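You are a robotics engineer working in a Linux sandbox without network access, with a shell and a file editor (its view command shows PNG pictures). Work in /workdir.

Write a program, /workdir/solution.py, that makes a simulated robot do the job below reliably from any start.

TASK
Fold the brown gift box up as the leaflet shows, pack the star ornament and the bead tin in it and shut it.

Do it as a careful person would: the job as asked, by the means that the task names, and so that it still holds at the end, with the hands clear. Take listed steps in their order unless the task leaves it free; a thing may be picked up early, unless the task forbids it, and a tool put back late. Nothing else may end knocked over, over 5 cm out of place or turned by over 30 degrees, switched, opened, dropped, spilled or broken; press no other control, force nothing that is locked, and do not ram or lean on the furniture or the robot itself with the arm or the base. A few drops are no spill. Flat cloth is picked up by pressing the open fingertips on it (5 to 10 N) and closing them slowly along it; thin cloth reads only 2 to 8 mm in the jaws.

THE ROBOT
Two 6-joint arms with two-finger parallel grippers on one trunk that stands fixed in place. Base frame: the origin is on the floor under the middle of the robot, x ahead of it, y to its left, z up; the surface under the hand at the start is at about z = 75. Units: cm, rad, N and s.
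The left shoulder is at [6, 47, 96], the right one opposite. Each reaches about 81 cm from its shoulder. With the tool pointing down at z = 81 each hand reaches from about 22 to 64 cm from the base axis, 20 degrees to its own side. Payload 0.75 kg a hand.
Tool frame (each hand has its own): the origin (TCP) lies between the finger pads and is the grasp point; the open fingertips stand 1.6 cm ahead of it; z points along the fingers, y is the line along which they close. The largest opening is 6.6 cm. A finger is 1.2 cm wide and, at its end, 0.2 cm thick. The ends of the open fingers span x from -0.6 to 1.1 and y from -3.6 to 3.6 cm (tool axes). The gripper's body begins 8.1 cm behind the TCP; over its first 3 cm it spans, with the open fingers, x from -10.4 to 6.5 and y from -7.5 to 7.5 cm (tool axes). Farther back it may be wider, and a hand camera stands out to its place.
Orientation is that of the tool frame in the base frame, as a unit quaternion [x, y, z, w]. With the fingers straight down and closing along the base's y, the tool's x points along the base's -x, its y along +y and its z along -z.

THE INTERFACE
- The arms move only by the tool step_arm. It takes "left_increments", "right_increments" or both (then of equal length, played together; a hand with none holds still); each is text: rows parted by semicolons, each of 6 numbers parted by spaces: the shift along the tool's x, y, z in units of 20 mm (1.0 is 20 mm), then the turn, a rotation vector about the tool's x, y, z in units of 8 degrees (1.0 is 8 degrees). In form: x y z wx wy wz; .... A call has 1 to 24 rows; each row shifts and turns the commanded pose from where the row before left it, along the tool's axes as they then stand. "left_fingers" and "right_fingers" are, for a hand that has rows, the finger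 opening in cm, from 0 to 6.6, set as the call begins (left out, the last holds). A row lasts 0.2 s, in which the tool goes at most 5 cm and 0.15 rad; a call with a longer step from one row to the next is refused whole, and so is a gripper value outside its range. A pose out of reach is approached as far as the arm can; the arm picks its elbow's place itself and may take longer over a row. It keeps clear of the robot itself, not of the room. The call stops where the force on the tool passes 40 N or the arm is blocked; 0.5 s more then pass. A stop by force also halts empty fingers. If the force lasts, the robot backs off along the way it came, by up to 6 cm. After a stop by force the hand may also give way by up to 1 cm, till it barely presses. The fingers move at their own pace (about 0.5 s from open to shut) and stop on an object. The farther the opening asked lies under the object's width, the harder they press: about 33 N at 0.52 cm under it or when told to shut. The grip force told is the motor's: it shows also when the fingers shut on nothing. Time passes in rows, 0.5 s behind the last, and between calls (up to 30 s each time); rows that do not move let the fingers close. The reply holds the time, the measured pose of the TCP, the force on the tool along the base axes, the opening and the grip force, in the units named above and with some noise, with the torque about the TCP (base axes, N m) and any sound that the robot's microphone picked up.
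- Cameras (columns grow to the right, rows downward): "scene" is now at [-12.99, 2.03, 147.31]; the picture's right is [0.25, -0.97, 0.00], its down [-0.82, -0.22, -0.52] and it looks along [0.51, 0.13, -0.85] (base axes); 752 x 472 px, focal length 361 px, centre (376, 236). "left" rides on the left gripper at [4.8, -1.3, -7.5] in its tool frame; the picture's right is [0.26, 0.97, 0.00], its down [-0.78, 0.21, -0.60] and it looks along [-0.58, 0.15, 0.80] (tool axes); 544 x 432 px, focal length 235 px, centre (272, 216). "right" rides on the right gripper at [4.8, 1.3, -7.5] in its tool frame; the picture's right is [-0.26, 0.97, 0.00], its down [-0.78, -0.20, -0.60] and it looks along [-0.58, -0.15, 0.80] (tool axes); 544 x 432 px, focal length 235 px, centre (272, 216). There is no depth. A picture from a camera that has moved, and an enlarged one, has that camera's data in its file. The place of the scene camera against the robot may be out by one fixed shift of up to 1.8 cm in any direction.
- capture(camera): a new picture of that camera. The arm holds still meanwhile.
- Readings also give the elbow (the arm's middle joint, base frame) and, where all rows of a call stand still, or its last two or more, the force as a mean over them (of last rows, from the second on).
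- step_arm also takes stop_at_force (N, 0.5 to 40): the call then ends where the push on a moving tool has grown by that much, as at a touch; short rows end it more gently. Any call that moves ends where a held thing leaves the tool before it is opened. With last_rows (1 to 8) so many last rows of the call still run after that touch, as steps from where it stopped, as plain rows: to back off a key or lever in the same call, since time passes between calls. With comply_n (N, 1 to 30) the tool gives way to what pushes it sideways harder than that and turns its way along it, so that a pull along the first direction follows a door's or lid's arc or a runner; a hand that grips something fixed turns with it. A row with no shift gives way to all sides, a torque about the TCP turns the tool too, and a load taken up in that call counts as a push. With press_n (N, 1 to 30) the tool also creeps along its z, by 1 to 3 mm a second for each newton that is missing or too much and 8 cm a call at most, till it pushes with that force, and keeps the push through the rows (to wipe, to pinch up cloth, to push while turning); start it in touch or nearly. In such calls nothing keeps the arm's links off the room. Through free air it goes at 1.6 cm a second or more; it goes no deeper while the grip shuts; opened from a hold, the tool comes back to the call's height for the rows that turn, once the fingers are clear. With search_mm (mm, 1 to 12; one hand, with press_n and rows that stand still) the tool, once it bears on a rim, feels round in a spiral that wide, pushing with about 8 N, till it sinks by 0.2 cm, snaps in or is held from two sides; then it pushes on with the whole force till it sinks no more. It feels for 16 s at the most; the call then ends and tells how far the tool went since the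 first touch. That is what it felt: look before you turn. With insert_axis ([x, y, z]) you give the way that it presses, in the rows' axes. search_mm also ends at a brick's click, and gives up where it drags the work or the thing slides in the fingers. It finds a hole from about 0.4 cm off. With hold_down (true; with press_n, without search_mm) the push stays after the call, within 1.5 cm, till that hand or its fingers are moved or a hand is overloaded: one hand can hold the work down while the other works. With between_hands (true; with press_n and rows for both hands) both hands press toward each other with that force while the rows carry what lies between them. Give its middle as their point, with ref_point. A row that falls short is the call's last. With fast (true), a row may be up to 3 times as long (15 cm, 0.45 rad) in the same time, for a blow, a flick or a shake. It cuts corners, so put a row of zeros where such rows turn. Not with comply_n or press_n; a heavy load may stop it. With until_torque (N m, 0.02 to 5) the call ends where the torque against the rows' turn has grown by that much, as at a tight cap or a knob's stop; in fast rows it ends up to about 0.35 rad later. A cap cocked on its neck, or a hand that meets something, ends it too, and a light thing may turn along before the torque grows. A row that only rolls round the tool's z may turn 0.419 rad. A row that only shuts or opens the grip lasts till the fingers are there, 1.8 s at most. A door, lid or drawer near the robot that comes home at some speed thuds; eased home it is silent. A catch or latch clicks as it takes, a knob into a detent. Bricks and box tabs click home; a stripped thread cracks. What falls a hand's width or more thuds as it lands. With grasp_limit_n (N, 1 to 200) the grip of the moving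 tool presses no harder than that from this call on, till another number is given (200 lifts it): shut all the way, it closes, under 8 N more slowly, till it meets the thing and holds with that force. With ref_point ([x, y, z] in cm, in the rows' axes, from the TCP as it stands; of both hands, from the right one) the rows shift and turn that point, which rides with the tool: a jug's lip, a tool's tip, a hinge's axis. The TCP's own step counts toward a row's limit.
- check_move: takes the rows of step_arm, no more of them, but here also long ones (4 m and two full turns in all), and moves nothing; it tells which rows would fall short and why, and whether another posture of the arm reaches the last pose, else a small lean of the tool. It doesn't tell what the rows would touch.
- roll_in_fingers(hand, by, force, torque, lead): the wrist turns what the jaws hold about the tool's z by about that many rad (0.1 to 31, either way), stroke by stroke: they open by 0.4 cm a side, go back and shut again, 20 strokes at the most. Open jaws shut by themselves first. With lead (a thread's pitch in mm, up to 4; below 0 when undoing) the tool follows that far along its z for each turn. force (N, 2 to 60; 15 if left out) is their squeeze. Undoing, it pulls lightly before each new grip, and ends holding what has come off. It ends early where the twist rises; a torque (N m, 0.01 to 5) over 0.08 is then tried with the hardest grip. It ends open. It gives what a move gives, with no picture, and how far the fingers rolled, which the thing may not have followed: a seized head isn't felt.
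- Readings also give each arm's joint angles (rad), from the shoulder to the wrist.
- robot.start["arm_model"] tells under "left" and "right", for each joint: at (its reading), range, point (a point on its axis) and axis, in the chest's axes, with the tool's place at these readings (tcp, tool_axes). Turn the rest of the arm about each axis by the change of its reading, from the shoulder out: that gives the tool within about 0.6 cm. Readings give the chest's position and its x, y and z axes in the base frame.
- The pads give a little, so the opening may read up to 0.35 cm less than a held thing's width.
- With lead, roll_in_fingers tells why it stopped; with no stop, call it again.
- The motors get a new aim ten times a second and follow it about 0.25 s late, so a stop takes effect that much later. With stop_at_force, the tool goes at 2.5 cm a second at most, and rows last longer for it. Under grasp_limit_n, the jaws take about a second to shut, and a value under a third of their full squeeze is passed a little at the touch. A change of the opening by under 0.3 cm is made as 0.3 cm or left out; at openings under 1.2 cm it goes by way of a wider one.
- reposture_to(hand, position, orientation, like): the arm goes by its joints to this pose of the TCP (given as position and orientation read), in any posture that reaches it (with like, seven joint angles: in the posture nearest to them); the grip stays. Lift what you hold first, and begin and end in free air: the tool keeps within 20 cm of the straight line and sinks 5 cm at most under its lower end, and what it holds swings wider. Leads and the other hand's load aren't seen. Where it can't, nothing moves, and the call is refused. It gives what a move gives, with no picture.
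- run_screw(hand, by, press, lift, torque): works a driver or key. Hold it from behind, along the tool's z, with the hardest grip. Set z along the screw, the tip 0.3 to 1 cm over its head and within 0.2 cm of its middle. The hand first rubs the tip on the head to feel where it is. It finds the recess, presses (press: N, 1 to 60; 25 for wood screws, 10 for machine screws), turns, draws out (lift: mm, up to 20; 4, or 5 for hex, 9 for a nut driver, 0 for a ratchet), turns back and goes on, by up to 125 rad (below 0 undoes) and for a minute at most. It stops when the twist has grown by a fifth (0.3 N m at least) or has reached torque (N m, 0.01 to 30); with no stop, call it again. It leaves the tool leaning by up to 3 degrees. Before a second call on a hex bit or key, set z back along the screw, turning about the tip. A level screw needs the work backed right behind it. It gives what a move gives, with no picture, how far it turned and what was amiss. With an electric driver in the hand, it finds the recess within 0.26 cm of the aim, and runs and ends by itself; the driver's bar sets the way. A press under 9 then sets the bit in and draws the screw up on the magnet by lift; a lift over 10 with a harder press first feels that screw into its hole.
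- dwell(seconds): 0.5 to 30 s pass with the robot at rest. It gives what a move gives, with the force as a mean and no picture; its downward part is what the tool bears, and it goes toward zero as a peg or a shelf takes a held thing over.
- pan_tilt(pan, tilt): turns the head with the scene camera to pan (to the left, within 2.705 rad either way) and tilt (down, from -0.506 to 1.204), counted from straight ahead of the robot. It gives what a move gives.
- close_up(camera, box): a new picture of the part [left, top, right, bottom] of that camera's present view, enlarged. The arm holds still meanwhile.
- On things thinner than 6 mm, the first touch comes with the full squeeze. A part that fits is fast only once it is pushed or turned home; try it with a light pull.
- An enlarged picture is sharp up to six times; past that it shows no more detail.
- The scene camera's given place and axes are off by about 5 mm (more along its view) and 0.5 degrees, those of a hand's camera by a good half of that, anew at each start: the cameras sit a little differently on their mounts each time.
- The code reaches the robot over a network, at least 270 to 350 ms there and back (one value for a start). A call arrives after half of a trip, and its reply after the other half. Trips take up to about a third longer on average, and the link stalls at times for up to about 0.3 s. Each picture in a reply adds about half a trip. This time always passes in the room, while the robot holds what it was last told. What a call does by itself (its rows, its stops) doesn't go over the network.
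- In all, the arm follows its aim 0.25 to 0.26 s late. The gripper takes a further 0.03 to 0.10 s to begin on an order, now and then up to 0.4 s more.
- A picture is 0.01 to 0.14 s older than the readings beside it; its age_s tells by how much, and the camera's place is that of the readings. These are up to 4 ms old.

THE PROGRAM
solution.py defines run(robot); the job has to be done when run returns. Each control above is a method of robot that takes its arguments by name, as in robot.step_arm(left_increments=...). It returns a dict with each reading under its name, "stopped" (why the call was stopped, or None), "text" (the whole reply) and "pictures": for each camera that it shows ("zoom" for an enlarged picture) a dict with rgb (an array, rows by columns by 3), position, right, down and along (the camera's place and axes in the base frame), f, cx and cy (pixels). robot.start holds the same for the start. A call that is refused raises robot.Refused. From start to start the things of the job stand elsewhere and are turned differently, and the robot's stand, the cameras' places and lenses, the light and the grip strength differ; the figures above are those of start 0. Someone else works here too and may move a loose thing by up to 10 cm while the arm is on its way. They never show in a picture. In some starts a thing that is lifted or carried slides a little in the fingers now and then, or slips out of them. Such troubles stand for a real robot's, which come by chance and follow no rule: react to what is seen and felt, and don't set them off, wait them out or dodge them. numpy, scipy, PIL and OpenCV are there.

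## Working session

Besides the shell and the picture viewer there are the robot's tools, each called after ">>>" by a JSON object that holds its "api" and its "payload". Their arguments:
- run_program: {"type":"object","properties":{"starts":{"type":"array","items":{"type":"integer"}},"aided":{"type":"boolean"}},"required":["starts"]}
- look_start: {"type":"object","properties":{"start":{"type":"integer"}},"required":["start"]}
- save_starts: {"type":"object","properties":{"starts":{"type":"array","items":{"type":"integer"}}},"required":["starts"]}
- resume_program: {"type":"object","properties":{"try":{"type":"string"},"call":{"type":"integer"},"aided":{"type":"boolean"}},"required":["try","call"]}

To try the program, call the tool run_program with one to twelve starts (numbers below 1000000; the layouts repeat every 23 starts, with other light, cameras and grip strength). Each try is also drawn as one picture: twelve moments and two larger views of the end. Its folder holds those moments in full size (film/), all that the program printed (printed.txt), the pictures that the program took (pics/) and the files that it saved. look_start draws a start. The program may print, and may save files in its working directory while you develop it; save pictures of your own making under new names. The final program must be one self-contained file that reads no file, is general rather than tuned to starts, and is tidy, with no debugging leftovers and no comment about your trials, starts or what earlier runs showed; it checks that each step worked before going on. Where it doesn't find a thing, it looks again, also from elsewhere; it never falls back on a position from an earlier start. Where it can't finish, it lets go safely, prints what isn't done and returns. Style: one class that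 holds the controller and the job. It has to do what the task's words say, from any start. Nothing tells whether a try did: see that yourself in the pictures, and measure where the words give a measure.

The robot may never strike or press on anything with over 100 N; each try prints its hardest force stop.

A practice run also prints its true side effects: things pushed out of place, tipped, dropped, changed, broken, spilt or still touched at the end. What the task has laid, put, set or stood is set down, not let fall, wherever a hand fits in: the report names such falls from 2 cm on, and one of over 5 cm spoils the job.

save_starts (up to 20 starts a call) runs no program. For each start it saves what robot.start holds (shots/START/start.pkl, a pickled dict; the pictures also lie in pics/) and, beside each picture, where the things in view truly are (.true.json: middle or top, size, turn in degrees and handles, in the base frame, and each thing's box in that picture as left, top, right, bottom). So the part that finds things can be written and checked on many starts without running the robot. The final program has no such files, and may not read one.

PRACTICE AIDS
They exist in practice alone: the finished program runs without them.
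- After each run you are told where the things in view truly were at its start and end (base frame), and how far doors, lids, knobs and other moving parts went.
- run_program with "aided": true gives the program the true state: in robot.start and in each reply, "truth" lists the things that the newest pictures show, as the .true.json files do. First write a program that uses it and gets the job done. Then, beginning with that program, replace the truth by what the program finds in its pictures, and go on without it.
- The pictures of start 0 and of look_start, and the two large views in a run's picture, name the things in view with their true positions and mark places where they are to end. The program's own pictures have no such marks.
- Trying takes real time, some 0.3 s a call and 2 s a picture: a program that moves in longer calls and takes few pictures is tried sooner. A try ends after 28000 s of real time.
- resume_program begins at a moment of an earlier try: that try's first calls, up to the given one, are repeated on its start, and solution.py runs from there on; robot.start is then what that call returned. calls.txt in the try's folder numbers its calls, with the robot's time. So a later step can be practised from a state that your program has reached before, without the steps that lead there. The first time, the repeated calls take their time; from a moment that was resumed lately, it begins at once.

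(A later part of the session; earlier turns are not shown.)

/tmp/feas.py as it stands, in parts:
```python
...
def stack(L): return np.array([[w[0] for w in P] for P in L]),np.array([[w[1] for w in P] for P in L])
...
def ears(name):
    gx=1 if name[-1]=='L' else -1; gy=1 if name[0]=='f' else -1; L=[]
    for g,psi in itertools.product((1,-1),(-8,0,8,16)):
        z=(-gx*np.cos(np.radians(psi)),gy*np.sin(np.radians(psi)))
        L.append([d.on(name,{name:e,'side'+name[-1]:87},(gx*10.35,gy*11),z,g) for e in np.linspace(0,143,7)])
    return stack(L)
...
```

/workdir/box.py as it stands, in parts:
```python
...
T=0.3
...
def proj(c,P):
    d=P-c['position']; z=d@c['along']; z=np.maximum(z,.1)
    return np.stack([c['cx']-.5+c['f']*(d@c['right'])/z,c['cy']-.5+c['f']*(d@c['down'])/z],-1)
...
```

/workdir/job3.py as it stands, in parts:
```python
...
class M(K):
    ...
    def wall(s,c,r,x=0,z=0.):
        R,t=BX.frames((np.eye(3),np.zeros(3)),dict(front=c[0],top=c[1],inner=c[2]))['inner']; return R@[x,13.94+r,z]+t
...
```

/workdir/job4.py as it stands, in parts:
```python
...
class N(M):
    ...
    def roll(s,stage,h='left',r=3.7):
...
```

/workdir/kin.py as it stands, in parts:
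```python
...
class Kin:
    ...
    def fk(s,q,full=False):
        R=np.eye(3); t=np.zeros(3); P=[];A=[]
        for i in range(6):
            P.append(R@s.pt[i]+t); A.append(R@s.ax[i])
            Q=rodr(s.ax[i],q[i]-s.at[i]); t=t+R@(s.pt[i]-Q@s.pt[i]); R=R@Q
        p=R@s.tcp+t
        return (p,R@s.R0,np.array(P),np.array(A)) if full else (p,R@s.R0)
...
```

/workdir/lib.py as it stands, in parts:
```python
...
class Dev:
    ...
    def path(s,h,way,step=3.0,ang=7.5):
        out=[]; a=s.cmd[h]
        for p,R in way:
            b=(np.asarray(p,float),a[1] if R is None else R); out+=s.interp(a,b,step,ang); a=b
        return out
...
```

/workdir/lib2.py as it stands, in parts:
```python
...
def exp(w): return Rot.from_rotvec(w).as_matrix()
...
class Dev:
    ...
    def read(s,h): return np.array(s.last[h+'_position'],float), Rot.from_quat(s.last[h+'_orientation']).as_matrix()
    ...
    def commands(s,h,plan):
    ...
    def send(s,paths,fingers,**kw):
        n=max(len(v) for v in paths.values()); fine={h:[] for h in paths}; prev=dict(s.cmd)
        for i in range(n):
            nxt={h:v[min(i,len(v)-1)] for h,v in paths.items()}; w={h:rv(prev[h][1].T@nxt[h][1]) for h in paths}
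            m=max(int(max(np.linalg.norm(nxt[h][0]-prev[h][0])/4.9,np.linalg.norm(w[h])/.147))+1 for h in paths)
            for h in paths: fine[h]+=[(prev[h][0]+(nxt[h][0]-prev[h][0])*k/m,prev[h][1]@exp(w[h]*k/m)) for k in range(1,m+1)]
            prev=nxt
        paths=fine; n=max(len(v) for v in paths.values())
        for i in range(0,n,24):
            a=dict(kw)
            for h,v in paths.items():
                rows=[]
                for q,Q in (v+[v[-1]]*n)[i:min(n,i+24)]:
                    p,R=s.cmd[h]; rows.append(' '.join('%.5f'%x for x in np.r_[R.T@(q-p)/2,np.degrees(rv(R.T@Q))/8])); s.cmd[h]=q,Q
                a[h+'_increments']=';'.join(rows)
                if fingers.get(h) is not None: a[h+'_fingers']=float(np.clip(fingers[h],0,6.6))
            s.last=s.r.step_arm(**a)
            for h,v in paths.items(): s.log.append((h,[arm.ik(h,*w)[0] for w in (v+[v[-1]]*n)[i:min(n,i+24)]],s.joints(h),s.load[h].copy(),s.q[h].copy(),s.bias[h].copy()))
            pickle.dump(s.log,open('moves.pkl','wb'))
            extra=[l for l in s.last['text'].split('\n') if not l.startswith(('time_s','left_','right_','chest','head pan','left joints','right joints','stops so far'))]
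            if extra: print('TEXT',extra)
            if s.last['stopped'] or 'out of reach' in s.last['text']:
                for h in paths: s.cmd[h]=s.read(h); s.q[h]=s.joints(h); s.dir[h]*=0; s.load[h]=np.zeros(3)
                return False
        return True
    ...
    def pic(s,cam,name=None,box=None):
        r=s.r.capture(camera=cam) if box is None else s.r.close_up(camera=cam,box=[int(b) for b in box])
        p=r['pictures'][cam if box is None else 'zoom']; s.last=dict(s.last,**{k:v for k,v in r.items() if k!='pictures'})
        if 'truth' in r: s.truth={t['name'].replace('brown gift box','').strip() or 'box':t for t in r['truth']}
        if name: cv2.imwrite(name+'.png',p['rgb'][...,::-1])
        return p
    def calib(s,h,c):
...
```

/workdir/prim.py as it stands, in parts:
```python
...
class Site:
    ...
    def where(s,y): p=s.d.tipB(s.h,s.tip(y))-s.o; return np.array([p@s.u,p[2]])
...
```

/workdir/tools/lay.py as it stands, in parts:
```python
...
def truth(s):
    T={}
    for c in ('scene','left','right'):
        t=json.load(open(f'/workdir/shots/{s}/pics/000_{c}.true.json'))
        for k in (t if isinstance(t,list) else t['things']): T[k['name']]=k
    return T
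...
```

```bash
cd /workdir && mkdir -p old src
cat > src/a_geometry.py <<'E'
"""Fold the gift box, pack the star ornament and the bead tin in it, and shut it.

Lengths are in cm, forces in N, joint angles in rad, all other angles in degrees.
Poses are 4x4 matrices. The box frame lies on the mat under the middle of the base,
its y toward the front wall. A tip frame lies between the ends of the fingers and has
the tool's axes, give or take a half turn. All paths are tip frames in the box frame.
"""
from types import SimpleNamespace as Record

import cv2
import numpy as np
from scipy.spatial.distance import cdist
from scipy.spatial.transform import Rotation

# ---------------------------------------------------------------------------- poses


def shift(x=0., y=0., z=0.):
    offset = np.stack(np.broadcast_arrays(x, y, z), -1)
    pose = np.tile(np.eye(4), offset.shape[:-1] + (1, 1))
    pose[..., :3, 3] = offset
    return pose


def sin(degrees):
    return np.sin(np.radians(degrees))


def cos(degrees):
    return np.cos(np.radians(degrees))


def turn(axis, degrees):
    i, j = (axis + 1) % 3, (axis + 2) % 3
    pose = np.tile(np.eye(4), np.shape(degrees) + (1, 1))
    pose[..., i, i] = pose[..., j, j] = cos(degrees)
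    pose[..., j, i], pose[..., i, j] = sin(degrees), -sin(degrees)
    return pose


def rx(degrees):
    return turn(0, degrees)


def ry(degrees):
    return turn(1, degrees)


def rz(degrees):
    return turn(2, degrees)


def twist(offset, rotation_vector):
    pose = shift(*offset)
    pose[:3, :3] = Rotation.from_rotvec(rotation_vector).as_matrix()
    return pose


def rotation_between(a, b):
    return Rotation.from_matrix(a[:3, :3].T @ b[:3, :3]).as_rotvec()


def blend(a, b, part):
    pose = a @ twist((0, 0, 0), part * rotation_between(a, b))
    pose[:3, 3] += part * (b[:3, 3] - a[:3, 3])
    return pose


def inverse(pose):
    return np.linalg.inv(pose)


def apply(pose, points):
    return np.asarray(points, float) @ np.swapaxes(pose[..., :3, :3], -1, -2) + pose[..., None, :3, 3]


def unit(vectors):
    return vectors / (np.linalg.norm(vectors, axis=-1, keepdims=True) + 1e-9)


def grid(*axes):
    return np.stack([axis.ravel() for axis in np.meshgrid(*axes, indexing='ij')], -1).astype(float)


def lying(places, height):
    """The poses of things that lie at (x, y, yaw)."""
    return shift(places[..., 0], places[..., 1], height) @ rz(places[..., 2])


def block(low, high, pose=np.eye(4)):
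    return inverse(pose), np.array(low, float), np.array(high, float)


def clearance(centres, radii, blocks):
    """The least gap between a set of balls (the last axis but one) and any of the blocks."""
    gap = np.full(centres.shape[:-1], 99.)
    for frame, low, high in blocks:
        local = centres @ frame[:3, :3].T + frame[:3, 3]
        beyond = np.maximum(low - local, local - high)
        outside = np.maximum(beyond, 0)
        gap = np.minimum(gap, np.sqrt((outside * outside).sum(-1)) + np.minimum(beyond.max(-1), 0))
    return (gap - radii).min(-1)


def shortfall(value, wanted):
    """A cost that rises as a margin sinks below what is wanted, and jumps where it is gone."""
    return 3 * np.clip(1 - value / wanted, 0, 1) ** 2 + np.where(value < 0, 20 - 10 * value / wanted, 0)


# ---------------------------------------------------------------------------- the robot

HANDS = ('left', 'right')
SHOULDER = {'left': np.array([6., 47., 96.]), 'right': np.array([6., -47., 96.])}
UPPER_ARM, FOREARM, HAND_LENGTH, CRANK = 30.585, 30., 19.98, .1958
JOINT_RANGE = np.array([(-3.05, 3.05), (-1.81, 1.22), (.2, 3.1), (-3.05, 3.05), (.24, 2.199), (-3.05, 3.05)])
JOINT_STIFFNESS = np.array([95, 230, 180, 55, 80, 20]) * 100.  # N cm per rad
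WIDE = 6.6
DOWN = ry(180)
TIP_TO_TOOL = shift(-.38, 0, -1.6)
TIP_HALF_WIDTH = .53
PARKED = {'left': shift(26, 42, 104) @ DOWN, 'right': shift(26, -42, 104) @ DOWN}
# Balls (x, y, z, radius) in the tool frame that enclose the gripper's body and a shut finger.
BODY = np.array([(0, y, -9.6, 2) for y in (-6, -3, 0, 3, 6)]
                + [(4.8, 0, -7.7, 2), (-4, 0, -10.5, 2.6), (-8, 0, -10.5, 2.6),
                   (0, 0, -13, 3), (0, 0, -16.5, 3.3), (0, 0, -20, 3.5)])
FINGER = np.array([(.3, .7, -6, 1.6), (.3, .5, -3.5, 1.1), (.35, .3, -1.2, .8), (.38, .1, 1, .6)])
FOREARM_RADIUS = 3.8


def forward(hand, joints):
    """The frames of the six joints, then that of the tool."""
    q = np.moveaxis(np.degrees(joints), -1, 0)
    crank = np.degrees(CRANK)
    links = (shift(*SHOULDER[hand]) @ rz(q[0]), ry(q[1] + crank), shift(z=UPPER_ARM) @ ry(q[2] - crank),
             shift(z=FOREARM) @ rz(q[3]), ry(q[4]), rz(q[5]), shift(z=HAND_LENGTH))
    frames = [links[0]]
    for link in links[1:]:
        frames.append(frames[-1] @ link)
    return frames


def joint_axes(hand, joints):
    frames = forward(hand, joints)
    axes = [frame[:3, axis] for frame, axis in zip(frames, (2, 1, 1, 2, 1, 2))]
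    return np.array([frame[:3, 3] for frame in frames[:6]]), np.array(axes)


def backward(hand, tool):
    """The joint angles for a tool pose, and by how much the arm could still stretch."""
    wrist = tool[..., :3, 3] - HAND_LENGTH * tool[..., :3, 2] - SHOULDER[hand]
    span = np.linalg.norm(wrist, axis=-1)
    slack = UPPER_ARM + FOREARM - span
    span = np.clip(span, 1, UPPER_ARM + FOREARM - 1e-6)
    slope = np.arctan2(np.hypot(wrist[..., 0], wrist[..., 1]), wrist[..., 2])
    upper = slope - np.arccos((UPPER_ARM ** 2 + span ** 2 - FOREARM ** 2) / (2 * UPPER_ARM * span))
    fore = slope + np.arccos((FOREARM ** 2 + span ** 2 - UPPER_ARM ** 2) / (2 * FOREARM * span))
    waist = np.arctan2(wrist[..., 1], wrist[..., 0])
    rest = ry(-np.degrees(fore)) @ rz(-np.degrees(waist)) @ tool
    return np.stack([waist, upper - CRANK, fore - upper + CRANK, np.arctan2(rest[..., 1, 2], rest[..., 0, 2]),
                     np.arccos(np.clip(rest[..., 2, 2], -1, 1)),
                     np.arctan2(rest[..., 2, 1], -rest[..., 2, 0])], -1), slack


def joint_margin(joints):
    """How far the joints are from their stops and the wrist from being straight; the elbow counts as slack."""
    return np.delete(np.minimum(joints - JOINT_RANGE[:, 0], JOINT_RANGE[:, 1] - joints), 2, -1).min(-1)


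def hand_balls(opening):
    finger = FINGER + (0, opening / 2, 0, 0)
    return np.vstack([BODY, np.stack([finger, finger * (1, -1, 1, 1)], 1).reshape(-1, 4)])


def arm_balls(hand, tool, opening):
    """The centres and radii of balls that enclose a hand and its forearm."""
    balls = hand_balls(opening)
    elbow, wrist = (frame[..., None, :3, 3] for frame in forward(hand, backward(hand, tool)[0])[2:4])
    forearm = wrist + (elbow - wrist) * np.linspace(.2, 1, 5)[:, None]
    return np.concatenate([forearm, apply(tool, balls[:, :3])], -2), np.r_[[FOREARM_RADIUS] * 5, balls[:, 3]]


# ---------------------------------------------------------------------------- the box

MAT_HEIGHT, CARD = 75., .3
SIDES = {'right': -1, 'left': 1}


def box_panels():
    """Each panel has its hinge on its own x axis and runs out along y; `end` is the way of x toward its free end."""
    panels = {}

    def add(name, parent, heading, distance, outline, end=0):
        outline = np.array(outline, float)
        outline = outline * (end, 1) if end else np.vstack([outline, outline[::-1] * (-1, 1)])
        panels[name] = Record(parent=parent, hinge=rz(heading) @ shift(y=distance), end=end,
                              outline=outline[::end or 1], length=outline[:, 1].max(),
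                              chain=(panels[parent].chain if parent else ()) + (name,))

    add('base', None, 0, 0, [(7.65, -8.15), (7.65, 8.15)])
    add('front', 'base', 0, 8.15, [(7.65, 0), (7.8, .45), (7.8, 5.11)])
    add('top', 'front', 0, 5.11, [(7.35, 0), (7.35, .68)])
    add('inner', 'top', 0, .68, [(7.35, 0), (7.1, 4.88), (5.85, 4.88), (5.7, 5.18), (2.55, 5.18), (2.4, 4.88)])
    add('back', 'base', 180, 8.15, [(7.65, 0), (7.65, 5.11)])
    add('lid', 'back', 0, 5.11, [(7.25, 0), (7.25, 15.24)])
    add('flap', 'lid', 0, 15.24, [(6.8, 0), (5.6, 4.17)])
    for side, sign in SIDES.items():
        add(f'{side} side', 'base', -90 * sign, 7.65, [(7.83, 0), (7.83, 5.12)])
        add(f'{side} front ear', f'{side} side', 90 * sign, 7.82,
            [(.28, 0), (4.9, 0), (4.9, 4.08), (3.85, 6.01), (.28, 6.01)], sign)
        add(f'{side} back ear', f'{side} side', -90 * sign, 7.82,
            [(.28, 0), (4.9, 0), (4.9, 3.78), (3.9, 5.7), (.28, 5.7)], -sign)
        add(f'{side} wing', 'lid', 90 * sign, 7.18,
            [(.54, 0), (14.54, 0), (12.81, 4.44), (5.19, 4.44), (3.24, 3.37), (1.69, 2.17), (.7, 1.02)], sign)
    return panels


PANELS = box_panels()
NAMES = list(PANELS)
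# OUTLINES holds the corners of all panels; CARRIES[i, j] tells whether crease j moves panel i.
OUTLINES = np.array([np.pad(p.outline, ((0, 12 - len(p.outline)), (0, 0)), 'edge') for p in PANELS.values()])
CARRIES = np.array([[name in panel.chain for name in NAMES] for panel in PANELS.values()])


def panel_frame(name, shape):
    """The frame of a panel in the box frame; `shape` holds the angles of the creases."""
    frame = shift(z=CARD / 2)
    for link in PANELS[name].chain[1:]:
        frame = frame @ PANELS[link].hinge @ rx(shape.get(link, 0.))
    return frame


def panel_frames(shape):
    frames = {'base': shift(z=CARD / 2)}
    for name in NAMES[1:]:
        frames[name] = frames[PANELS[name].parent] @ PANELS[name].hinge @ rx(shape.get(name, 0.))
    return np.array(list(frames.values()))


def panel_blocks(shape, pose=np.eye(4), but=()):
    return [block((*panel.outline.min(0), -CARD / 2), (*panel.outline.max(0), CARD / 2), pose @ frame)
            for (name, panel), frame in zip(PANELS.items(), panel_frames(shape)) if name not in but]


def outline_pieces(length=1.5):
    """The outlines of all panels, cut into short straight pieces."""
    pieces = []
    for index, (name, panel) in enumerate(PANELS.items()):
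        hinges = [inverse(child.hinge) for child in PANELS.values() if child.parent == name]
        hinges += [np.eye(4)] if panel.parent else []
        for start, end in zip(panel.outline, np.roll(panel.outline, -1, 0)):
            size = np.linalg.norm(end - start)
            count = round(size / length) or int(size > .6)
            for k in range(count):
                centre = np.r_[start + (end - start) * (k + .5) / count, 0]
                crease = any(abs(apply(hinge, [centre])[0, 1]) < .1 for hinge in hinges)
                pieces.append((index, centre, np.r_[end - start, 0] / size, size / count, crease))
    panel, centre, along, size, crease = map(np.array, zip(*pieces))
    return Record(panel=panel, centre=centre, along=along, outward=np.cross(along, (0, 0, 1)), size=size, crease=crease)


PIECES = outline_pieces()


def rim_points(shape, inset=0.):
    """Points along the outlines of the panels, in the box frame."""
    points = PIECES.centre - inset * PIECES.outward
    return apply(panel_frames(shape)[PIECES.panel], points[:, None])[:, 0]
E
python - <<'E'
import sys; sys.path.insert(0,'/workdir')
exec(open('/workdir/src/a_geometry.py').read())
import box as BX, arm
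rng=np.random.default_rng(0)
M={'base':'base','front':'front','top':'top','inner':'inner','back':'back','lid':'lid','flap':'flap'}
for s,k in (('right','R'),('left','L')): M.update({f'{s} side':'side'+k,f'{s} front ear':'fear'+k,f'{s} back ear':'bear'+k,f'{s} wing':'wing'+k})
sh={n:rng.uniform(0,100) for n in NAMES[1:]}
F=panel_frames(sh); G=BX.frames((np.eye(3),np.zeros(3)),{M[n]:a for n,a in sh.items()})
for n,f in zip(NAMES,F):
    a=apply(f,np.c_[PANELS[n].outline,np.zeros(len(PANELS[n].outline))]); p=BX.PANELS[M[n]]['poly']; b=np.c_[p,np.full(len(p),.15)]@G[M[n]][0].T+G[M[n]][1]
    o=PANELS[n].outline; area=np.sum(o[:,0]*np.roll(o,-1,0)[:,1]-o[:,1]*np.roll(o,-1,0)[:,0])
    print(n,cdist(a,b).min(1).max().round(3),area>0,np.abs(panel_frame(n,sh)-f).max()<1e-9,end='; ')
q=np.array([.3,.2,1.2,.4,1.,.5]); T=forward('left',q)[-1]; p,R=arm.fk('left',q); print(np.abs(T[:3,3]-p).max(),np.abs(T[:3,:3]-R).max(),backward('left',T)[0]-q, len(PIECES.size),PIECES.crease.sum())
P,A=joint_axes('left',q); print(np.abs(A-arm.fk('left',q,True)[3]).max(),np.abs(P-arm.fk('left',q,True)[2]).max())
E
```

```text
base 0.0 True True; front 0.0 True True; top 0.0 True True; inner 0.0 True True; back 0.0 True True; lid 0.0 True True; flap 0.0 True True; right side 0.0 True True; right front ear 0.0 True True; right back ear 0.0 True True; right wing 0.0 True True; left side 0.0 True True; left front ear 0.0 True True; left back ear 0.0 True True; left wing 0.0 True True; 7.105427357601002e-15 2.220446049250313e-16 [-2.77555756e-16  1.38777878e-16 -6.66133815e-16  1.11022302e-16
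  2.22044605e-16 -1.66533454e-16] 349 223
2.220446049250313e-16 0.0
```

```bash
cd /workdir && python - <<'E'
import pickle,numpy as np,cv2,box as BX
from tools.lay import truth
tiles=[]
for s in range(23):
    d=pickle.load(open(f'shots/{s}/start.pkl','rb')); T=truth(s)
    best=None
    for cam in ('left','right'):
        c=d['pictures'][cam]; P=(np.array(T['star ornament']['centre'])+T['bead tin']['centre'])/2; u=BX.proj(c,P[None])[0]
        if 70<u[0]<470 and 70<u[1]<360 and (P-c['position'])@c['along']>0:
            x,y=u.astype(int); tiles.append(cv2.resize(c['rgb'][y-65:y+65,x-65:x+65],None,fx=2,fy=2,interpolation=cv2.INTER_CUBIC)); cv2.putText(tiles[-1],str(s),(3,15),0,.5,(255,255,0),1); break
tiles=tiles[:15]
while len(tiles)%5: tiles.append(tiles[0]*0)
cv2.imwrite('m.png',np.vstack([np.hstack(tiles[i:i+5]) for i in range(0,len(tiles),5)])[...,::-1])
E
cat $(ls runs/*/pics/001_zoom.json | head -1); ls runs/*/pics/*zoom.png
```

```text
{"position": [23.05, -5.9, 115.41], "right": [0.248, 0.9685, -0.0225], "down": [0.7849, -0.1873, 0.5907], "along": [0.5679, -0.1642, -0.8066], "f": 635.6, "cx": 331.4, "cy": -118.8, "age_s": 0.116}runs/003_start0/pics/001_zoom.png
runs/003_start0/pics/006_zoom.png
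runs/004_start0/pics/001_zoom.png
runs/004_start0/pics/002_zoom.png
runs/004_start0/pics/003_zoom.png
runs/004_start0/pics/004_zoom.png
runs/004_start0/pics/005_zoom.png
runs/004_start0/pics/006_zoom.png
runs/004_start0/pics/010_zoom.png
runs/004_start0/pics/011_zoom.png
runs/004_start0/pics/012_zoom.png
runs/004_start0/pics/013_zoom.png
runs/004_start0/pics/014_zoom.png
runs/004_start0/pics/018_zoom.png
runs/004_start0/pics/019_zoom.png
runs/004_start0/pics/020_zoom.png
runs/004_start0/pics/021_zoom.png
runs/004_start0/pics/022_zoom.png
runs/009_start0/pics/014_zoom.png
runs/009_start0/pics/025_zoom.png
runs/050_start0/pics/341_zoom.png
```

View /workdir/m.png

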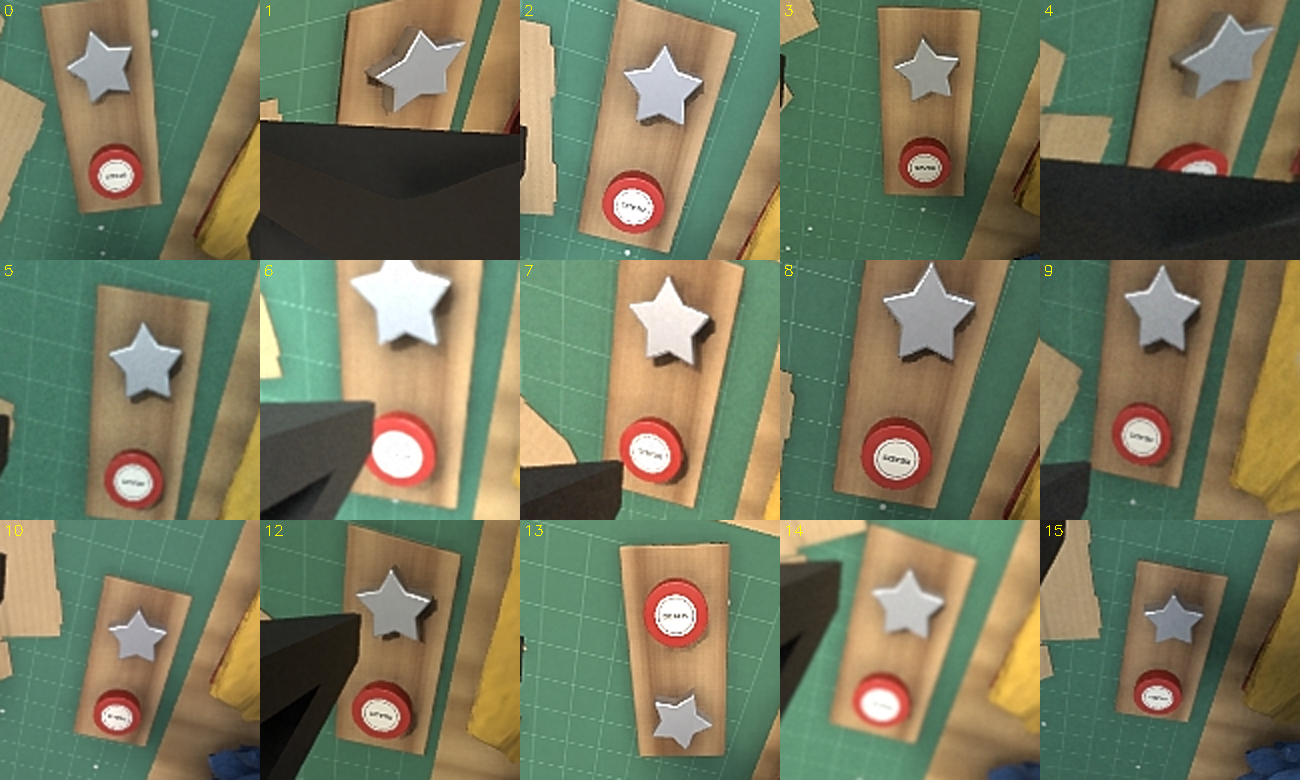

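```bash
cd /workdir && cat > src/b_stages.py <<'E'


# ---------------------------------------------------------------------------- the things to pack

BOARD_HEIGHT, THING_HEIGHT = .6, 1.7


def ring(radius, count, phase=0.):
    angles = phase + np.arange(count) * 360 / count
    return np.stack([radius * cos(angles), radius * sin(angles), np.full(count, THING_HEIGHT)], -1)


def marks(on, off):
    """Points of a top face that have the thing's colour and points that have not, with their weights."""
    on, off = np.vstack(on), np.vstack(off)
    return np.vstack([on, off]), np.r_[np.full(len(on), 1 / len(on)), np.full(len(off), -1 / len(off))]


# A point of the star lies on its y axis. `middle` is where the jaws meet, `seat` is the place in the box.
THINGS = {
    'star ornament': Record(
        colour='silver', turns=np.arange(0, 360, 72), middle=.55, width=(3.7, 5.7), seat=-3.3,
        marks=marks([ring(2.4, 5, 90), ring(1.9, 5, 81), ring(1.9, 5, 99), ring(1.2, 5, 126), ring(.6, 5)],
                    [ring(1.9, 5, 126), ring(2.4, 5, 74), ring(2.4, 5, 106), ring(3.2, 10, 90), ring(2.7, 5, 126)])),
    'bead tin': Record(
        colour='red', turns=np.arange(0, 180, 20), middle=0., width=(4.1, 5.2), seat=3.3,
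        marks=marks([ring(1.85, 16), ring(2.2, 16, 11)], [ring(1.3, 16), ring(2.7, 16, 11)])),
}

# ---------------------------------------------------------------------------- the hands' paths
#
# A path function gives tip frames. Its `way` holds the free choices (where along an edge, how far to
# lean), as single numbers when the path is run and as arrays when the planner weighs all of them.

CREASES = {'right side': rz(90) @ shift(y=7.65), 'left side': rz(-90) @ shift(y=7.65), 'inner': shift(y=13.5)}
LENGTHS = {'right side': 5.12, 'left side': 5.12, 'inner': 5.32}
EAR_BEND, WING_BEND, SIDE_BEND = 148, 156, 141
CURL = [(0, 8, 37), (0, 14, 46), (0, 18, 58), (0, 19, 72), (0, 19, 87)]
RAISE = [(12, 15, 79), (24, 15, 67), (36, 15, 55), (48, 15, 43)]
# The front, top and inner angles, the tool's lean, the jaws' opening, the push inward and downward.
ROLL = [(50, 3, 52, 45, 5.6, 0, 0), (68, 5, 58, 42, 5.6, 1, 0), (82, 6, 64, 34, 5.6, 1, 1), (87, 8, 78, 24, 5.6, 0, 2),
        (88, 10, 95, 15, 5.4, 0, 3), (88, 11, 112, 9, 3.3, 0, 3), (88, 13, 128, 4, 2.7, 0, 3),
        (89, 17, 138, 0, 2.1, 0, 2), (90, 35, 130, 0, 1.6, 0, 2), (90, 55, 125, 0, .9, 0, 0)]
# The tilt of the whole box, then the back, lid and flap angles.
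TILT = 25
LOWER = [(TILT * (1 - k), 47 * k - 2, 8 * min(1, 3 * k), -7 * min(1, 4 * k)) for k in np.linspace(0, 1, 25)]
ERECT = [(0, back, 8, -7) for back in np.linspace(45, 91, 24)]
CREASE_LID = [(0, 85, 22, 0), (0, 72, 45, 0), (0, 66, 55, 0), (0, 52, 28, 0)]
FOLD_FLAP = [(0, 41, 11, 30), (0, 39, 8, 60), (0, 36, 3, 90), (0, 33, 0, 120), (0, 36, 4, 95), (0, 41, 11, 72)]
# The back and lid angles, how far up the lid the finger bears, the hand's slope and its push.
SWING = [(62, 12, 8.5, 25, 1.5), (78, 16, 6, 27, 2.5), (90, 18, 4.6, 27, 4), (91, 28, 4.3, 27, 6),
         (91, 40, 4.1, 35, 6), (91, 50, 4, 37, 5), (91, 60, 4, 46, 4)]
SWING_JAWS, TUCK_JAWS, TUCK_BEND, TUCK_SLOPE = 4.8, 3.4, 102, 50


def pointing(lean, finger=0.):
    """Fingers down, the hand leaning toward x; the origin is at the finger that stands at y = `finger`."""
    return ry(lean) @ DOWN @ shift(y=-finger)


def back_off(tip, distance):
    return tip @ shift(z=-distance)


def above(tip, height):
    return shift(z=height) @ tip


def astride(name, way, across, height, roll=0., finger=0.):
    """The jaws square to a crease of the flat card, one finger `across` beyond it."""
    corner = shift(z=TIP_HALF_WIDTH * np.abs(sin(way.lean)))
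    return CREASES[name] @ shift(way.along, across, height) @ rx(roll) @ corner @ pointing(way.lean, finger)


def clasp(name, shape, along, out, lean, skew=0.):
    """The jaws on both faces of a panel."""
    return panel_frame(name, shape) @ shift(along, out) @ rx(skew - 90) @ pointing(lean)


def side_grip(name, way, angle, out=3.):
    return clasp(name, {name: angle}, way.along, out, way.lean, min(0, 133 - angle))


def ear_grip(name, way, angle, side=86.):
    ear = PANELS[name]
    return clasp(name, {name: angle, ear.parent: side}, 2.9 * ear.end, 3.4, ear.end * (90 + way.lean))


def inner_grip(way, angles, out=3.2):
    shape = dict(zip(('front', 'top', 'inner'), angles))
    return clasp('inner', shape, way.along, out, way.lean, max(0, 45 - sum(angles)))


def front_push(way, angle, out=4.4):
    return panel_frame('front', {'front': angle}) @ shift(way.along, out, -.25) @ rx(-angle - 45) @ pointing(way.lean)


def rolling(way, front, top, inner, lean, opening, *_):
    """The inner finger on the inner wall, the outer one in front of the front wall."""
    contact = panel_frame('inner', dict(front=front, top=top, inner=inner)) @ shift(way.along, 3.7, -CARD / 2)
    return contact @ rx(-front - top - inner - lean) @ pointing(way.lean, -opening / 2)


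def over_ears(way, shape):
    """The open jaws on the sloping corners of both back ears."""
    corners = []
    for side in ('left', 'right'):
        name = f'{side} back ear'
        slope = np.linspace((3.9 * PANELS[name].end, 5.7, 0), (4.9 * PANELS[name].end, 3.78, 0), 40)
        slope = apply(panel_frame(name, shape), slope)
        corners.append(slope[np.abs(np.abs(slope[:, 0]) - 3.4).argmin()])
    return shift(*np.mean(corners, 0)) @ rx(way.lean) @ rz(90) @ DOWN


def finger_on(way, height):
    """Shut fingers on a spot, the hand leaning toward a heading and spun about its axis."""
    return (shift(way.x, way.y, height) @ rz(way.heading) @ ry(way.lean) @ rz(way.spin - way.heading) @ DOWN)


def front_grip(way, height=2.):
    return back_off(shift(way.along, 7.82, 2) @ pointing(way.lean), height - 2)


def tilted(tilt):
    """The box tipped up on its front edge."""
    return shift(y=8.3) @ rx(-tilt) @ shift(y=-8.3)


def flap_grip(way, tilt, back, lid, flap):
    return tilted(tilt) @ clasp('flap', dict(back=back, lid=lid, flap=flap), way.along, 1.8, way.lean)


def wing_grip(name, way, shape, angle):
    end = PANELS[name].end
    return clasp(name, {**shape, name: angle}, 11.7 * end, 3.4, end * (90 - way.lean))


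def thing_grip(thing, way, height=.35):
    """In the frame of the thing."""
    corner = height + TIP_HALF_WIDTH * np.abs(sin(way.lean))
    return rz(way.turn) @ shift(0, thing.middle, corner) @ pointing(way.lean)


def seated(thing, way, height=0.):
    return shift(thing.seat, -.2, CARD + height) @ rz(way.heading - way.turn) @ thing_grip(thing, way)


def front_press(way):
    return shift(way.along, 7.75, 5.55) @ rz(way.heading) @ rx(-50) @ DOWN


def lid_push(way, back, lid, out, slope, *_):
    """The upper finger on the lid, the lower one behind the back wall."""
    contact = panel_frame('lid', dict(back=back, lid=lid)) @ shift(0, out, -CARD / 2)
    return shift(*contact[:3, 3]) @ rx(90 - slope) @ pointing(way.lean, SWING_JAWS / 2)


def tucking(way, name, lid, flap, out, slope=TUCK_SLOPE):
    """The lower finger on the flap, or the upper one on the lid."""
    contact = panel_frame(name, dict(back=90, lid=lid, flap=flap)) @ shift(0, out, -CARD / 2)
    finger = TUCK_JAWS / 2 if name == 'flap' else -TUCK_JAWS / 2
    return shift(*contact[:3, 3]) @ rx(slope - 90) @ pointing(way.lean, finger)


# ---------------------------------------------------------------------------- the stages of the job


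def task(path, cost, shape=None, touched=(), opening=1., slack=.5, helper=False, **choices):
    """One hand's part in a stage: the tool frames of every way to do it, and what each costs by itself.

    `slack` is the reach to keep in reserve. A `helper` is the hand that does not do the stage's first task.
    """
    choices['flip'] = (0, 180)
    values = grid(*choices.values())
    ways = Record(**dict(zip(choices, values.T)))
    tools = np.stack([tip @ rz(ways.flip) @ TIP_TO_TOOL for tip in path(ways)], 1)
    costs = cost(ways) + np.zeros(len(values))
    if shape is not None:
        balls = hand_balls(opening)[:-2]
        gap = clearance(apply(tools, balls[:, :3]), balls[:, 3], panel_blocks(shape, but=touched)).min(-1)
        costs += 3 * np.maximum(0, .9 - gap) + 10 * (gap < -.3)
    return Record(names=list(choices), values=values, tools=tools, costs=costs, opening=opening, slack=slack, helper=helper)


def plain(way):
    return np.abs(way.lean) / 25 + np.abs(getattr(way, 'along', 0)) / 12


def leans(limit, step=10):
    return np.arange(-limit, limit + 1, step)


def pressing(shape, xs, ys, height=CARD, slack=.8, helper=True):
    """A shut hand that bears on the card."""
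    return task(lambda way: [finger_on(way, height), above(finger_on(way, height), 2.5)],
                lambda way: way.lean / 35 + np.abs(way.x) / 30, shape, ('base',), 0, slack, helper,
                x=xs, y=ys, lean=(4, 20, 34, 46), heading=range(0, 360, 45), spin=range(0, 180, 45))


def holding_front(tilt=0, helper=True):
    return task(lambda way: [front_grip(way, 6.5), front_grip(way), tilted(tilt) @ front_grip(way)], plain,
                helper=helper, along=(-4, 0, 4), lean=leans(40))


def carrying(name, angle):
    return task(lambda way: [side_grip(name, way, angle, 6.5), side_grip(name, way, angle)], plain,
                along=(-3, 0, 3), lean=leans(40, 20))


def ear_task(name, shape):
    return task(lambda way: [back_off(ear_grip(name, way, shape.get(name, 0)), 4)]
                + [ear_grip(name, way, angle) for angle in np.linspace(shape.get(name, 0), EAR_BEND, 7)]
                + [back_off(ear_grip(name, way, 86), 4)], plain, lean=(-16, -8, 0, 8, 16, 24))


def pinch_task(name, along, lean):
    return task(lambda way: [astride(name, way, 2, 5)] + [astride(name, way, -.5, .3, roll, -2.8) for roll in (-3, 20, 40)],
                plain, slack=1.2, along=along, lean=lean)


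def job_stages():
    """The stages in their order, each with the shape that the box then has and the tasks of the hands."""
    stages, shape = {}, {}

    def add(key, *tasks, then=None):
        stages[key] = Record(shape=dict(shape), tasks=tasks)
        shape.update(then or {})

    for name in ('right side', 'left side'):
        choices = dict(along=(-6, -3, 0, 3, 6), lean=leans(30, 7.5))
        add(('pinch', name), pinch_task(name, **choices), then={name: 80})
        add(('bend', name), task(lambda way: [side_grip(name, way, angle, 2.5) for angle in np.linspace(82, SIDE_BEND, 5)],
                                 plain, **choices))
    for name in ('right back ear', 'left back ear'):
        add(('ear', name), ear_task(name, shape), pressing(shape, (-4, 4), (5, 11, 17)), then={name: 85})
    add(('pinch', 'inner'), pinch_task('inner', (-1.2, 0, 1.2), leans(30, 7.5)), then=dict(top=3, inner=30))
    for name in ('right front ear', 'left front ear'):
        add(('ear', name), ear_task(name, shape), pressing(shape, (-4, 4), (-22, -15, -3, 11)), then={name: 85})
    choices = dict(along=(-1, 0, 1), lean=leans(40, 8))
    add(('curl',), task(lambda way: [inner_grip(way, (0, 3, 30), 7)] + [inner_grip(way, k) for k in CURL[:3]], plain, **choices),
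        then=dict(top=18, inner=58))
    add(('raise',), task(lambda way: [inner_grip(way, k) for k in (CURL[2], CURL[-1], RAISE[1], RAISE[-1])], plain, **choices),
        pressing(shape, (-3, 0, 3), (-4, 0)), then=dict(front=26, top=3, inner=52))
    add(('push',), task(lambda way: [front_push(way, 15, 8)] + [front_push(way, angle) for angle in (15, 50, 86)], plain,
                        along=(-4, 0, 4), lean=leans(40)),
        pressing(shape, (-3, 0, 3), (-4, 0)), then=dict(front=49))
    add(('roll',), task(lambda way: [shift(y=2.5) @ rolling(way, *ROLL[0])] + [rolling(way, *k) for k in ROLL[1::2]], plain,
                        opening=3, along=(-5, -2.5, 0, 2.5, 5), lean=leans(40)),
        task(lambda way: [above(over_ears(way, shape), 3), over_ears(way, shape)], plain, opening=WIDE, slack=1.5, helper=True,
             lean=(-10, 0, 10, 20, 30)),
        pressing(None, (-6, -4, 4, 6), (7.65,), 5.8, 2.5),
        then={'front': 90, 'top': 90, 'inner': 90, 'right side': 90, 'left side': 90})
    for name in ('right back ear', 'left back ear'):
        add(('ear again', name), ear_task(name, shape), holding_front())
    add(('back',), task(lambda way: [back_off(flap_grip(way, *LOWER[0]), 5)]
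                        + [flap_grip(way, *k) for k in LOWER[::8] + ERECT[11::12] + CREASE_LID[1:]], plain,
                        along=(-3, 0, 3), lean=leans(40)),
        holding_front(TILT), then=dict(back=41, lid=12))
    for name in ('right wing', 'left wing'):
        add(('wing', name), task(lambda way: [back_off(wing_grip(name, way, shape, 0), 4)]
                                 + [wing_grip(name, way, shape, angle) for angle in np.linspace(0, WING_BEND, 7)]
                                 + [back_off(wing_grip(name, way, shape, 90), 4)], plain, shape, (name, 'flap', 'lid'),
                                 lean=(-8, 0, 8, 16, 24, 32)),
            holding_front(), then={name: 88})
    add(('flap',), task(lambda way: [back_off(flap_grip(way, 0, 41, 11, -9), 5), flap_grip(way, 0, 41, 11, -9)]
                        + [flap_grip(way, *k) for k in FOLD_FLAP[:4]] + [back_off(flap_grip(way, *FOLD_FLAP[-1]), 4)], plain,
                        along=(-4, -2, 0, 2, 4), lean=leans(50)),
        holding_front(), then=dict(back=39, lid=13, flap=65))
    for name, thing in THINGS.items():
        add(('seat', name), task(lambda way: [seated(thing, way), seated(thing, way, 6)], plain, shape, ('base',), 5.8,
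                                 turn=(0,), lean=leans(40), heading=range(0, 360, 30)))
    add(('shut',), task(lambda way: [back_off(lid_push(way, 39, 13, 11, 20), 3)] + [lid_push(way, *k) for k in SWING[::2]], plain,
                        opening=SWING_JAWS, lean=leans(40)),
        task(lambda way: [front_press(way), shift(0, 4, 7) @ front_press(way)], lambda way: np.abs(way.heading) / 25,
             opening=0, helper=True, along=(0,), heading=leans(30, 15)),
        task(lambda way: [back_off(tucking(way, 'flap', 50, 65, 2.3), 3), tucking(way, 'flap', 50, TUCK_BEND, 2.3),
                          tucking(way, 'flap', 80, TUCK_BEND, 2.5), tucking(way, 'lid', 81, 0, 12.9, 75),
                          tucking(way, 'lid', 88, 0, 12.9, 75)], plain, opening=TUCK_JAWS, helper=True, lean=leans(30)))
    return stages
E
cat > src/c_control.py <<'E'


# ---------------------------------------------------------------------------- the program

# The estimate holds the box's place, its creases, and the errors of each camera and of the arm that bears it.
PLACE, ANGLES = slice(0, 3), slice(3, 17)
ERRORS = {'left': slice(17, 29), 'right': slice(29, 41), 'scene': slice(41, 47)}
ARM_DOUBT = (.35, .35, .3, .008, .008, .008, .012, .01, .01, .04, .03, .03)
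ARM_DRIFT = (.05,) * 3 + (.001,) * 9
SCENE_DOUBT = (1.2,) * 3 + (.01,) * 3
MOVE_COST = 1.5


class GiftBoxJob:
    """The controller of both arms, the eyes, the planner and the steps of the job.

    A step that goes wrong raises RuntimeError and is tried again; LookupError gives the job up.
    """

    def __init__(self, robot):
        self.robot, self.reply = robot, robot.start
        self.state = np.zeros(47)
        self.spread = np.diag(np.r_[5, 5, 10, [.3] * 14, ARM_DOUBT, ARM_DOUBT, SCENE_DOUBT] ** 2)
        self.unsure = set()
        self.arms = {hand: Record(command=self.reading(hand), aim=self.joints(hand), trend=np.zeros(6), bias=np.zeros(6),
                                  load=np.zeros(3), flip=0., engaged=False, gripping=False, mount=None)
                     for hand in HANDS}
        self.heard = ''
        self.head = self.mat = self.places = None
        self.obstacles, self.clutter, self.things = [], [], {}
        self.stages, self.tables, self.outlook = job_stages(), {}, {}

    # ------------------------------------------------------------------------ the estimate

    def box(self):
        return lying(self.state[PLACE], MAT_HEIGHT)

    def shape(self):
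        return dict(zip(NAMES[1:], self.state[ANGLES]))

    def angle(self, *names):
        return sum(self.shape()[name] for name in names)

    def doubt(self, index, deviation):
        index = np.arange(len(self.state))[index]
        self.spread[index, index] += np.square(deviation)

    def expect(self, angles):
        """Note where creases should come to rest; the next review checks them over their whole range."""
        for name, angle in angles.items():
            self.state[ANGLES][NAMES.index(name) - 1] = angle
            self.unsure.add(name)

    # ------------------------------------------------------------------------ the arms

    def reading(self, hand):
        pose = shift(*self.reply[f'{hand}_position'])
        pose[:3, :3] = Rotation.from_quat(self.reply[f'{hand}_orientation']).as_matrix()
        return pose

    def joints(self, hand):
        return backward(hand, self.reading(hand))[0]

    def opening(self, hand):
        return self.reply[f'{hand}_opening']

    def tool(self, hand, joints):
        """Where the tool truly is at these joint readings."""
        error = self.state[ERRORS[hand]]
        return shift(*error[:3]) @ forward(hand, joints + error[6:])[-1]

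    def solve(self, hand, tool):
        error = self.state[ERRORS[hand]]
        joints, slack = backward(hand, shift(*-error[:3]) @ tool)
        return joints - error[6:], slack

    def attainable(self, hand, tool):
        joints, slack = self.solve(hand, tool)
        return slack > .25 and joint_margin(joints) > .01

    def tool_for(self, hand, tip):
        return self.box() @ tip @ rz(self.arms[hand].flip) @ TIP_TO_TOOL

    def tip(self, hand, measured=False):
        """The tip frame that a hand aims at, or has got to."""
        tool = self.tool(hand, self.joints(hand) if measured else self.arms[hand].aim)
        return inverse(self.box()) @ tool @ inverse(rz(self.arms[hand].flip) @ TIP_TO_TOOL)

    def interpolate(self, hand, steps, pace, swing):
        """Joint angles and forces, row by row, for steps that are tip frames or pairs of one and a force."""
        arm = self.arms[hand]
        rows, pose, load = [(arm.aim, arm.load)], self.tool(hand, arm.aim), arm.load
        for step in steps:
            tip, force = step if isinstance(step, tuple) else (step, np.zeros(3))
            goal, force = self.tool_for(hand, tip), self.box()[:3, :3] @ force
            count = max(np.linalg.norm(goal[:3, 3] - pose[:3, 3]) / pace, np.linalg.norm(force - load) / 6,
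                        np.degrees(np.linalg.norm(rotation_between(pose, goal))) / swing, 1)
            for part in np.linspace(0, 1, int(np.ceil(count - .05)) + 1)[1:]:
                between = blend(pose, goal, part)
                joints = self.solve(hand, between)[0]
                if not self.attainable(hand, between) or np.abs(joints - rows[-1][0]).max() > 1:
                    raise RuntimeError(f'the {hand} arm cannot reach that far')
                rows.append((joints, load + part * (force - load)))
            pose, load = goal, force
        return rows[1:]

    def compensate(self, hand, joints, force):
        """The pose to command so that the soft, sticking joints reach their aim and bear the force."""
        arm = self.arms[hand]
        change = joints - arm.aim
        arm.aim, arm.load, arm.trend = joints, force, np.clip(arm.trend + change / .002, -1, 1)
        points, axes = joint_axes(hand, joints)
        place = forward(hand, joints)[-1][:3, 3]
        give = np.cross(axes, place - points) @ force / JOINT_STIFFNESS
        friction = np.array([4, .25 * np.hypot(*(place - SHOULDER[hand])[:2]), 7.5, 3, 2, 6]) * 1e-3
        held = np.clip(np.abs(give) / friction, 0, 1) * (np.abs(change) < .002)
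        return forward(hand, joints - arm.bias + give + friction * arm.trend * (1 - held))[-1]

    def call(self, control, **arguments):
        try:
            reply = getattr(self.robot, control)(**arguments)
        except self.robot.Refused as refusal:
            raise RuntimeError(f'{control} was refused: {refusal}') from None
        self.reply = {**self.reply, **reply}
        self.heard += ''.join(line for line in reply['text'].splitlines() if line.startswith('heard'))
        return reply

    def pause(self, seconds):
        self.call('dwell', seconds=seconds)

    def forget_command(self, hand):
        arm = self.arms[hand]
        arm.command, arm.aim, arm.trend, arm.load = self.reading(hand), self.joints(hand), np.zeros(6), np.zeros(3)

    def send(self, commands, jaws, **options):
        """Play the commanded poses of one or both hands together."""
        last, rows = {hand: self.arms[hand].command for hand in commands}, []
        for index in range(max(map(len, commands.values()))):
            goals = {hand: poses[min(index, len(poses) - 1)] for hand, poses in commands.items()}
            count = 1 + int(max(max(np.linalg.norm((goals[hand] - last[hand])[:3, 3]) / 4.9,
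                                    np.linalg.norm(rotation_between(last[hand], goals[hand])) / .147) for hand in goals))
            rows += [{hand: blend(last[hand], goals[hand], (k + 1) / count) for hand in goals} for k in range(count)]
            last = goals
        options.update({f'{hand}_fingers': float(np.clip(width, 0, WIDE)) for hand, width in jaws.items() if width is not None})
        for first in range(0, len(rows), 24):
            for hand in commands:
                arm, text = self.arms[hand], []
                for row in rows[first:first + 24]:
                    offset = (inverse(arm.command) @ row[hand])[:3, 3]
                    numbers = np.r_[offset / 2, np.degrees(rotation_between(arm.command, row[hand])) / 8]
                    text.append(' '.join(f'{number:.5f}' for number in numbers))
                    arm.command = row[hand]
                options[f'{hand}_increments'] = ';'.join(text)
            reply = self.call('step_arm', **options)
            if reply['stopped']:
                for hand in commands:
                    self.forget_command(hand)
                raise RuntimeError(reply['stopped'])

    def play(self, rows, jaws, free=False, **options):
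        before = {hand: self.arms[hand].aim for hand in rows}
        self.send({hand: [self.compensate(hand, *row) for row in rows[hand]] for hand in rows}, jaws, **options)
        for hand in rows if free else ():
            arm = self.arms[hand]
            miss = np.clip(self.joints(hand) - arm.aim, -.02, .02) * (np.abs(arm.aim - before[hand]) > .01)
            arm.bias = np.clip(arm.bias + .4 * miss, -.04, .04)

    def go(self, hand, *steps, jaws=None, pace=3., swing=6.5, wait=0, **options):
        """Move one hand; `free` tells that it ends in free air, where its steady miss can be learnt."""
        rows = self.interpolate(hand, steps, pace, swing)
        self.play({hand: rows + rows[-1:] * wait}, {hand: jaws}, **options)

    def go_together(self, paths, pace=3., swing=6.5):
        self.play({hand: self.interpolate(hand, steps, pace, swing) for hand, steps in paths.items()}, {})

    def settle(self, hand, *steps, jaws=None):
        """Move through free air and take out what miss is left."""
        arm = self.arms[hand]
        self.go(hand, *steps, jaws=jaws, free=True)
        arm.engaged = True
        for _ in range(3):
            if np.linalg.norm((self.tip(hand, True) - self.tip(hand))[:3, 3]) < .15:
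                break
            miss, bias = self.joints(hand) - arm.aim, arm.bias
            arm.trend = np.where(np.abs(miss) > .002, -np.sign(miss), arm.trend)
            arm.bias = bias + .8 * miss
            self.go(hand, steps[-1])
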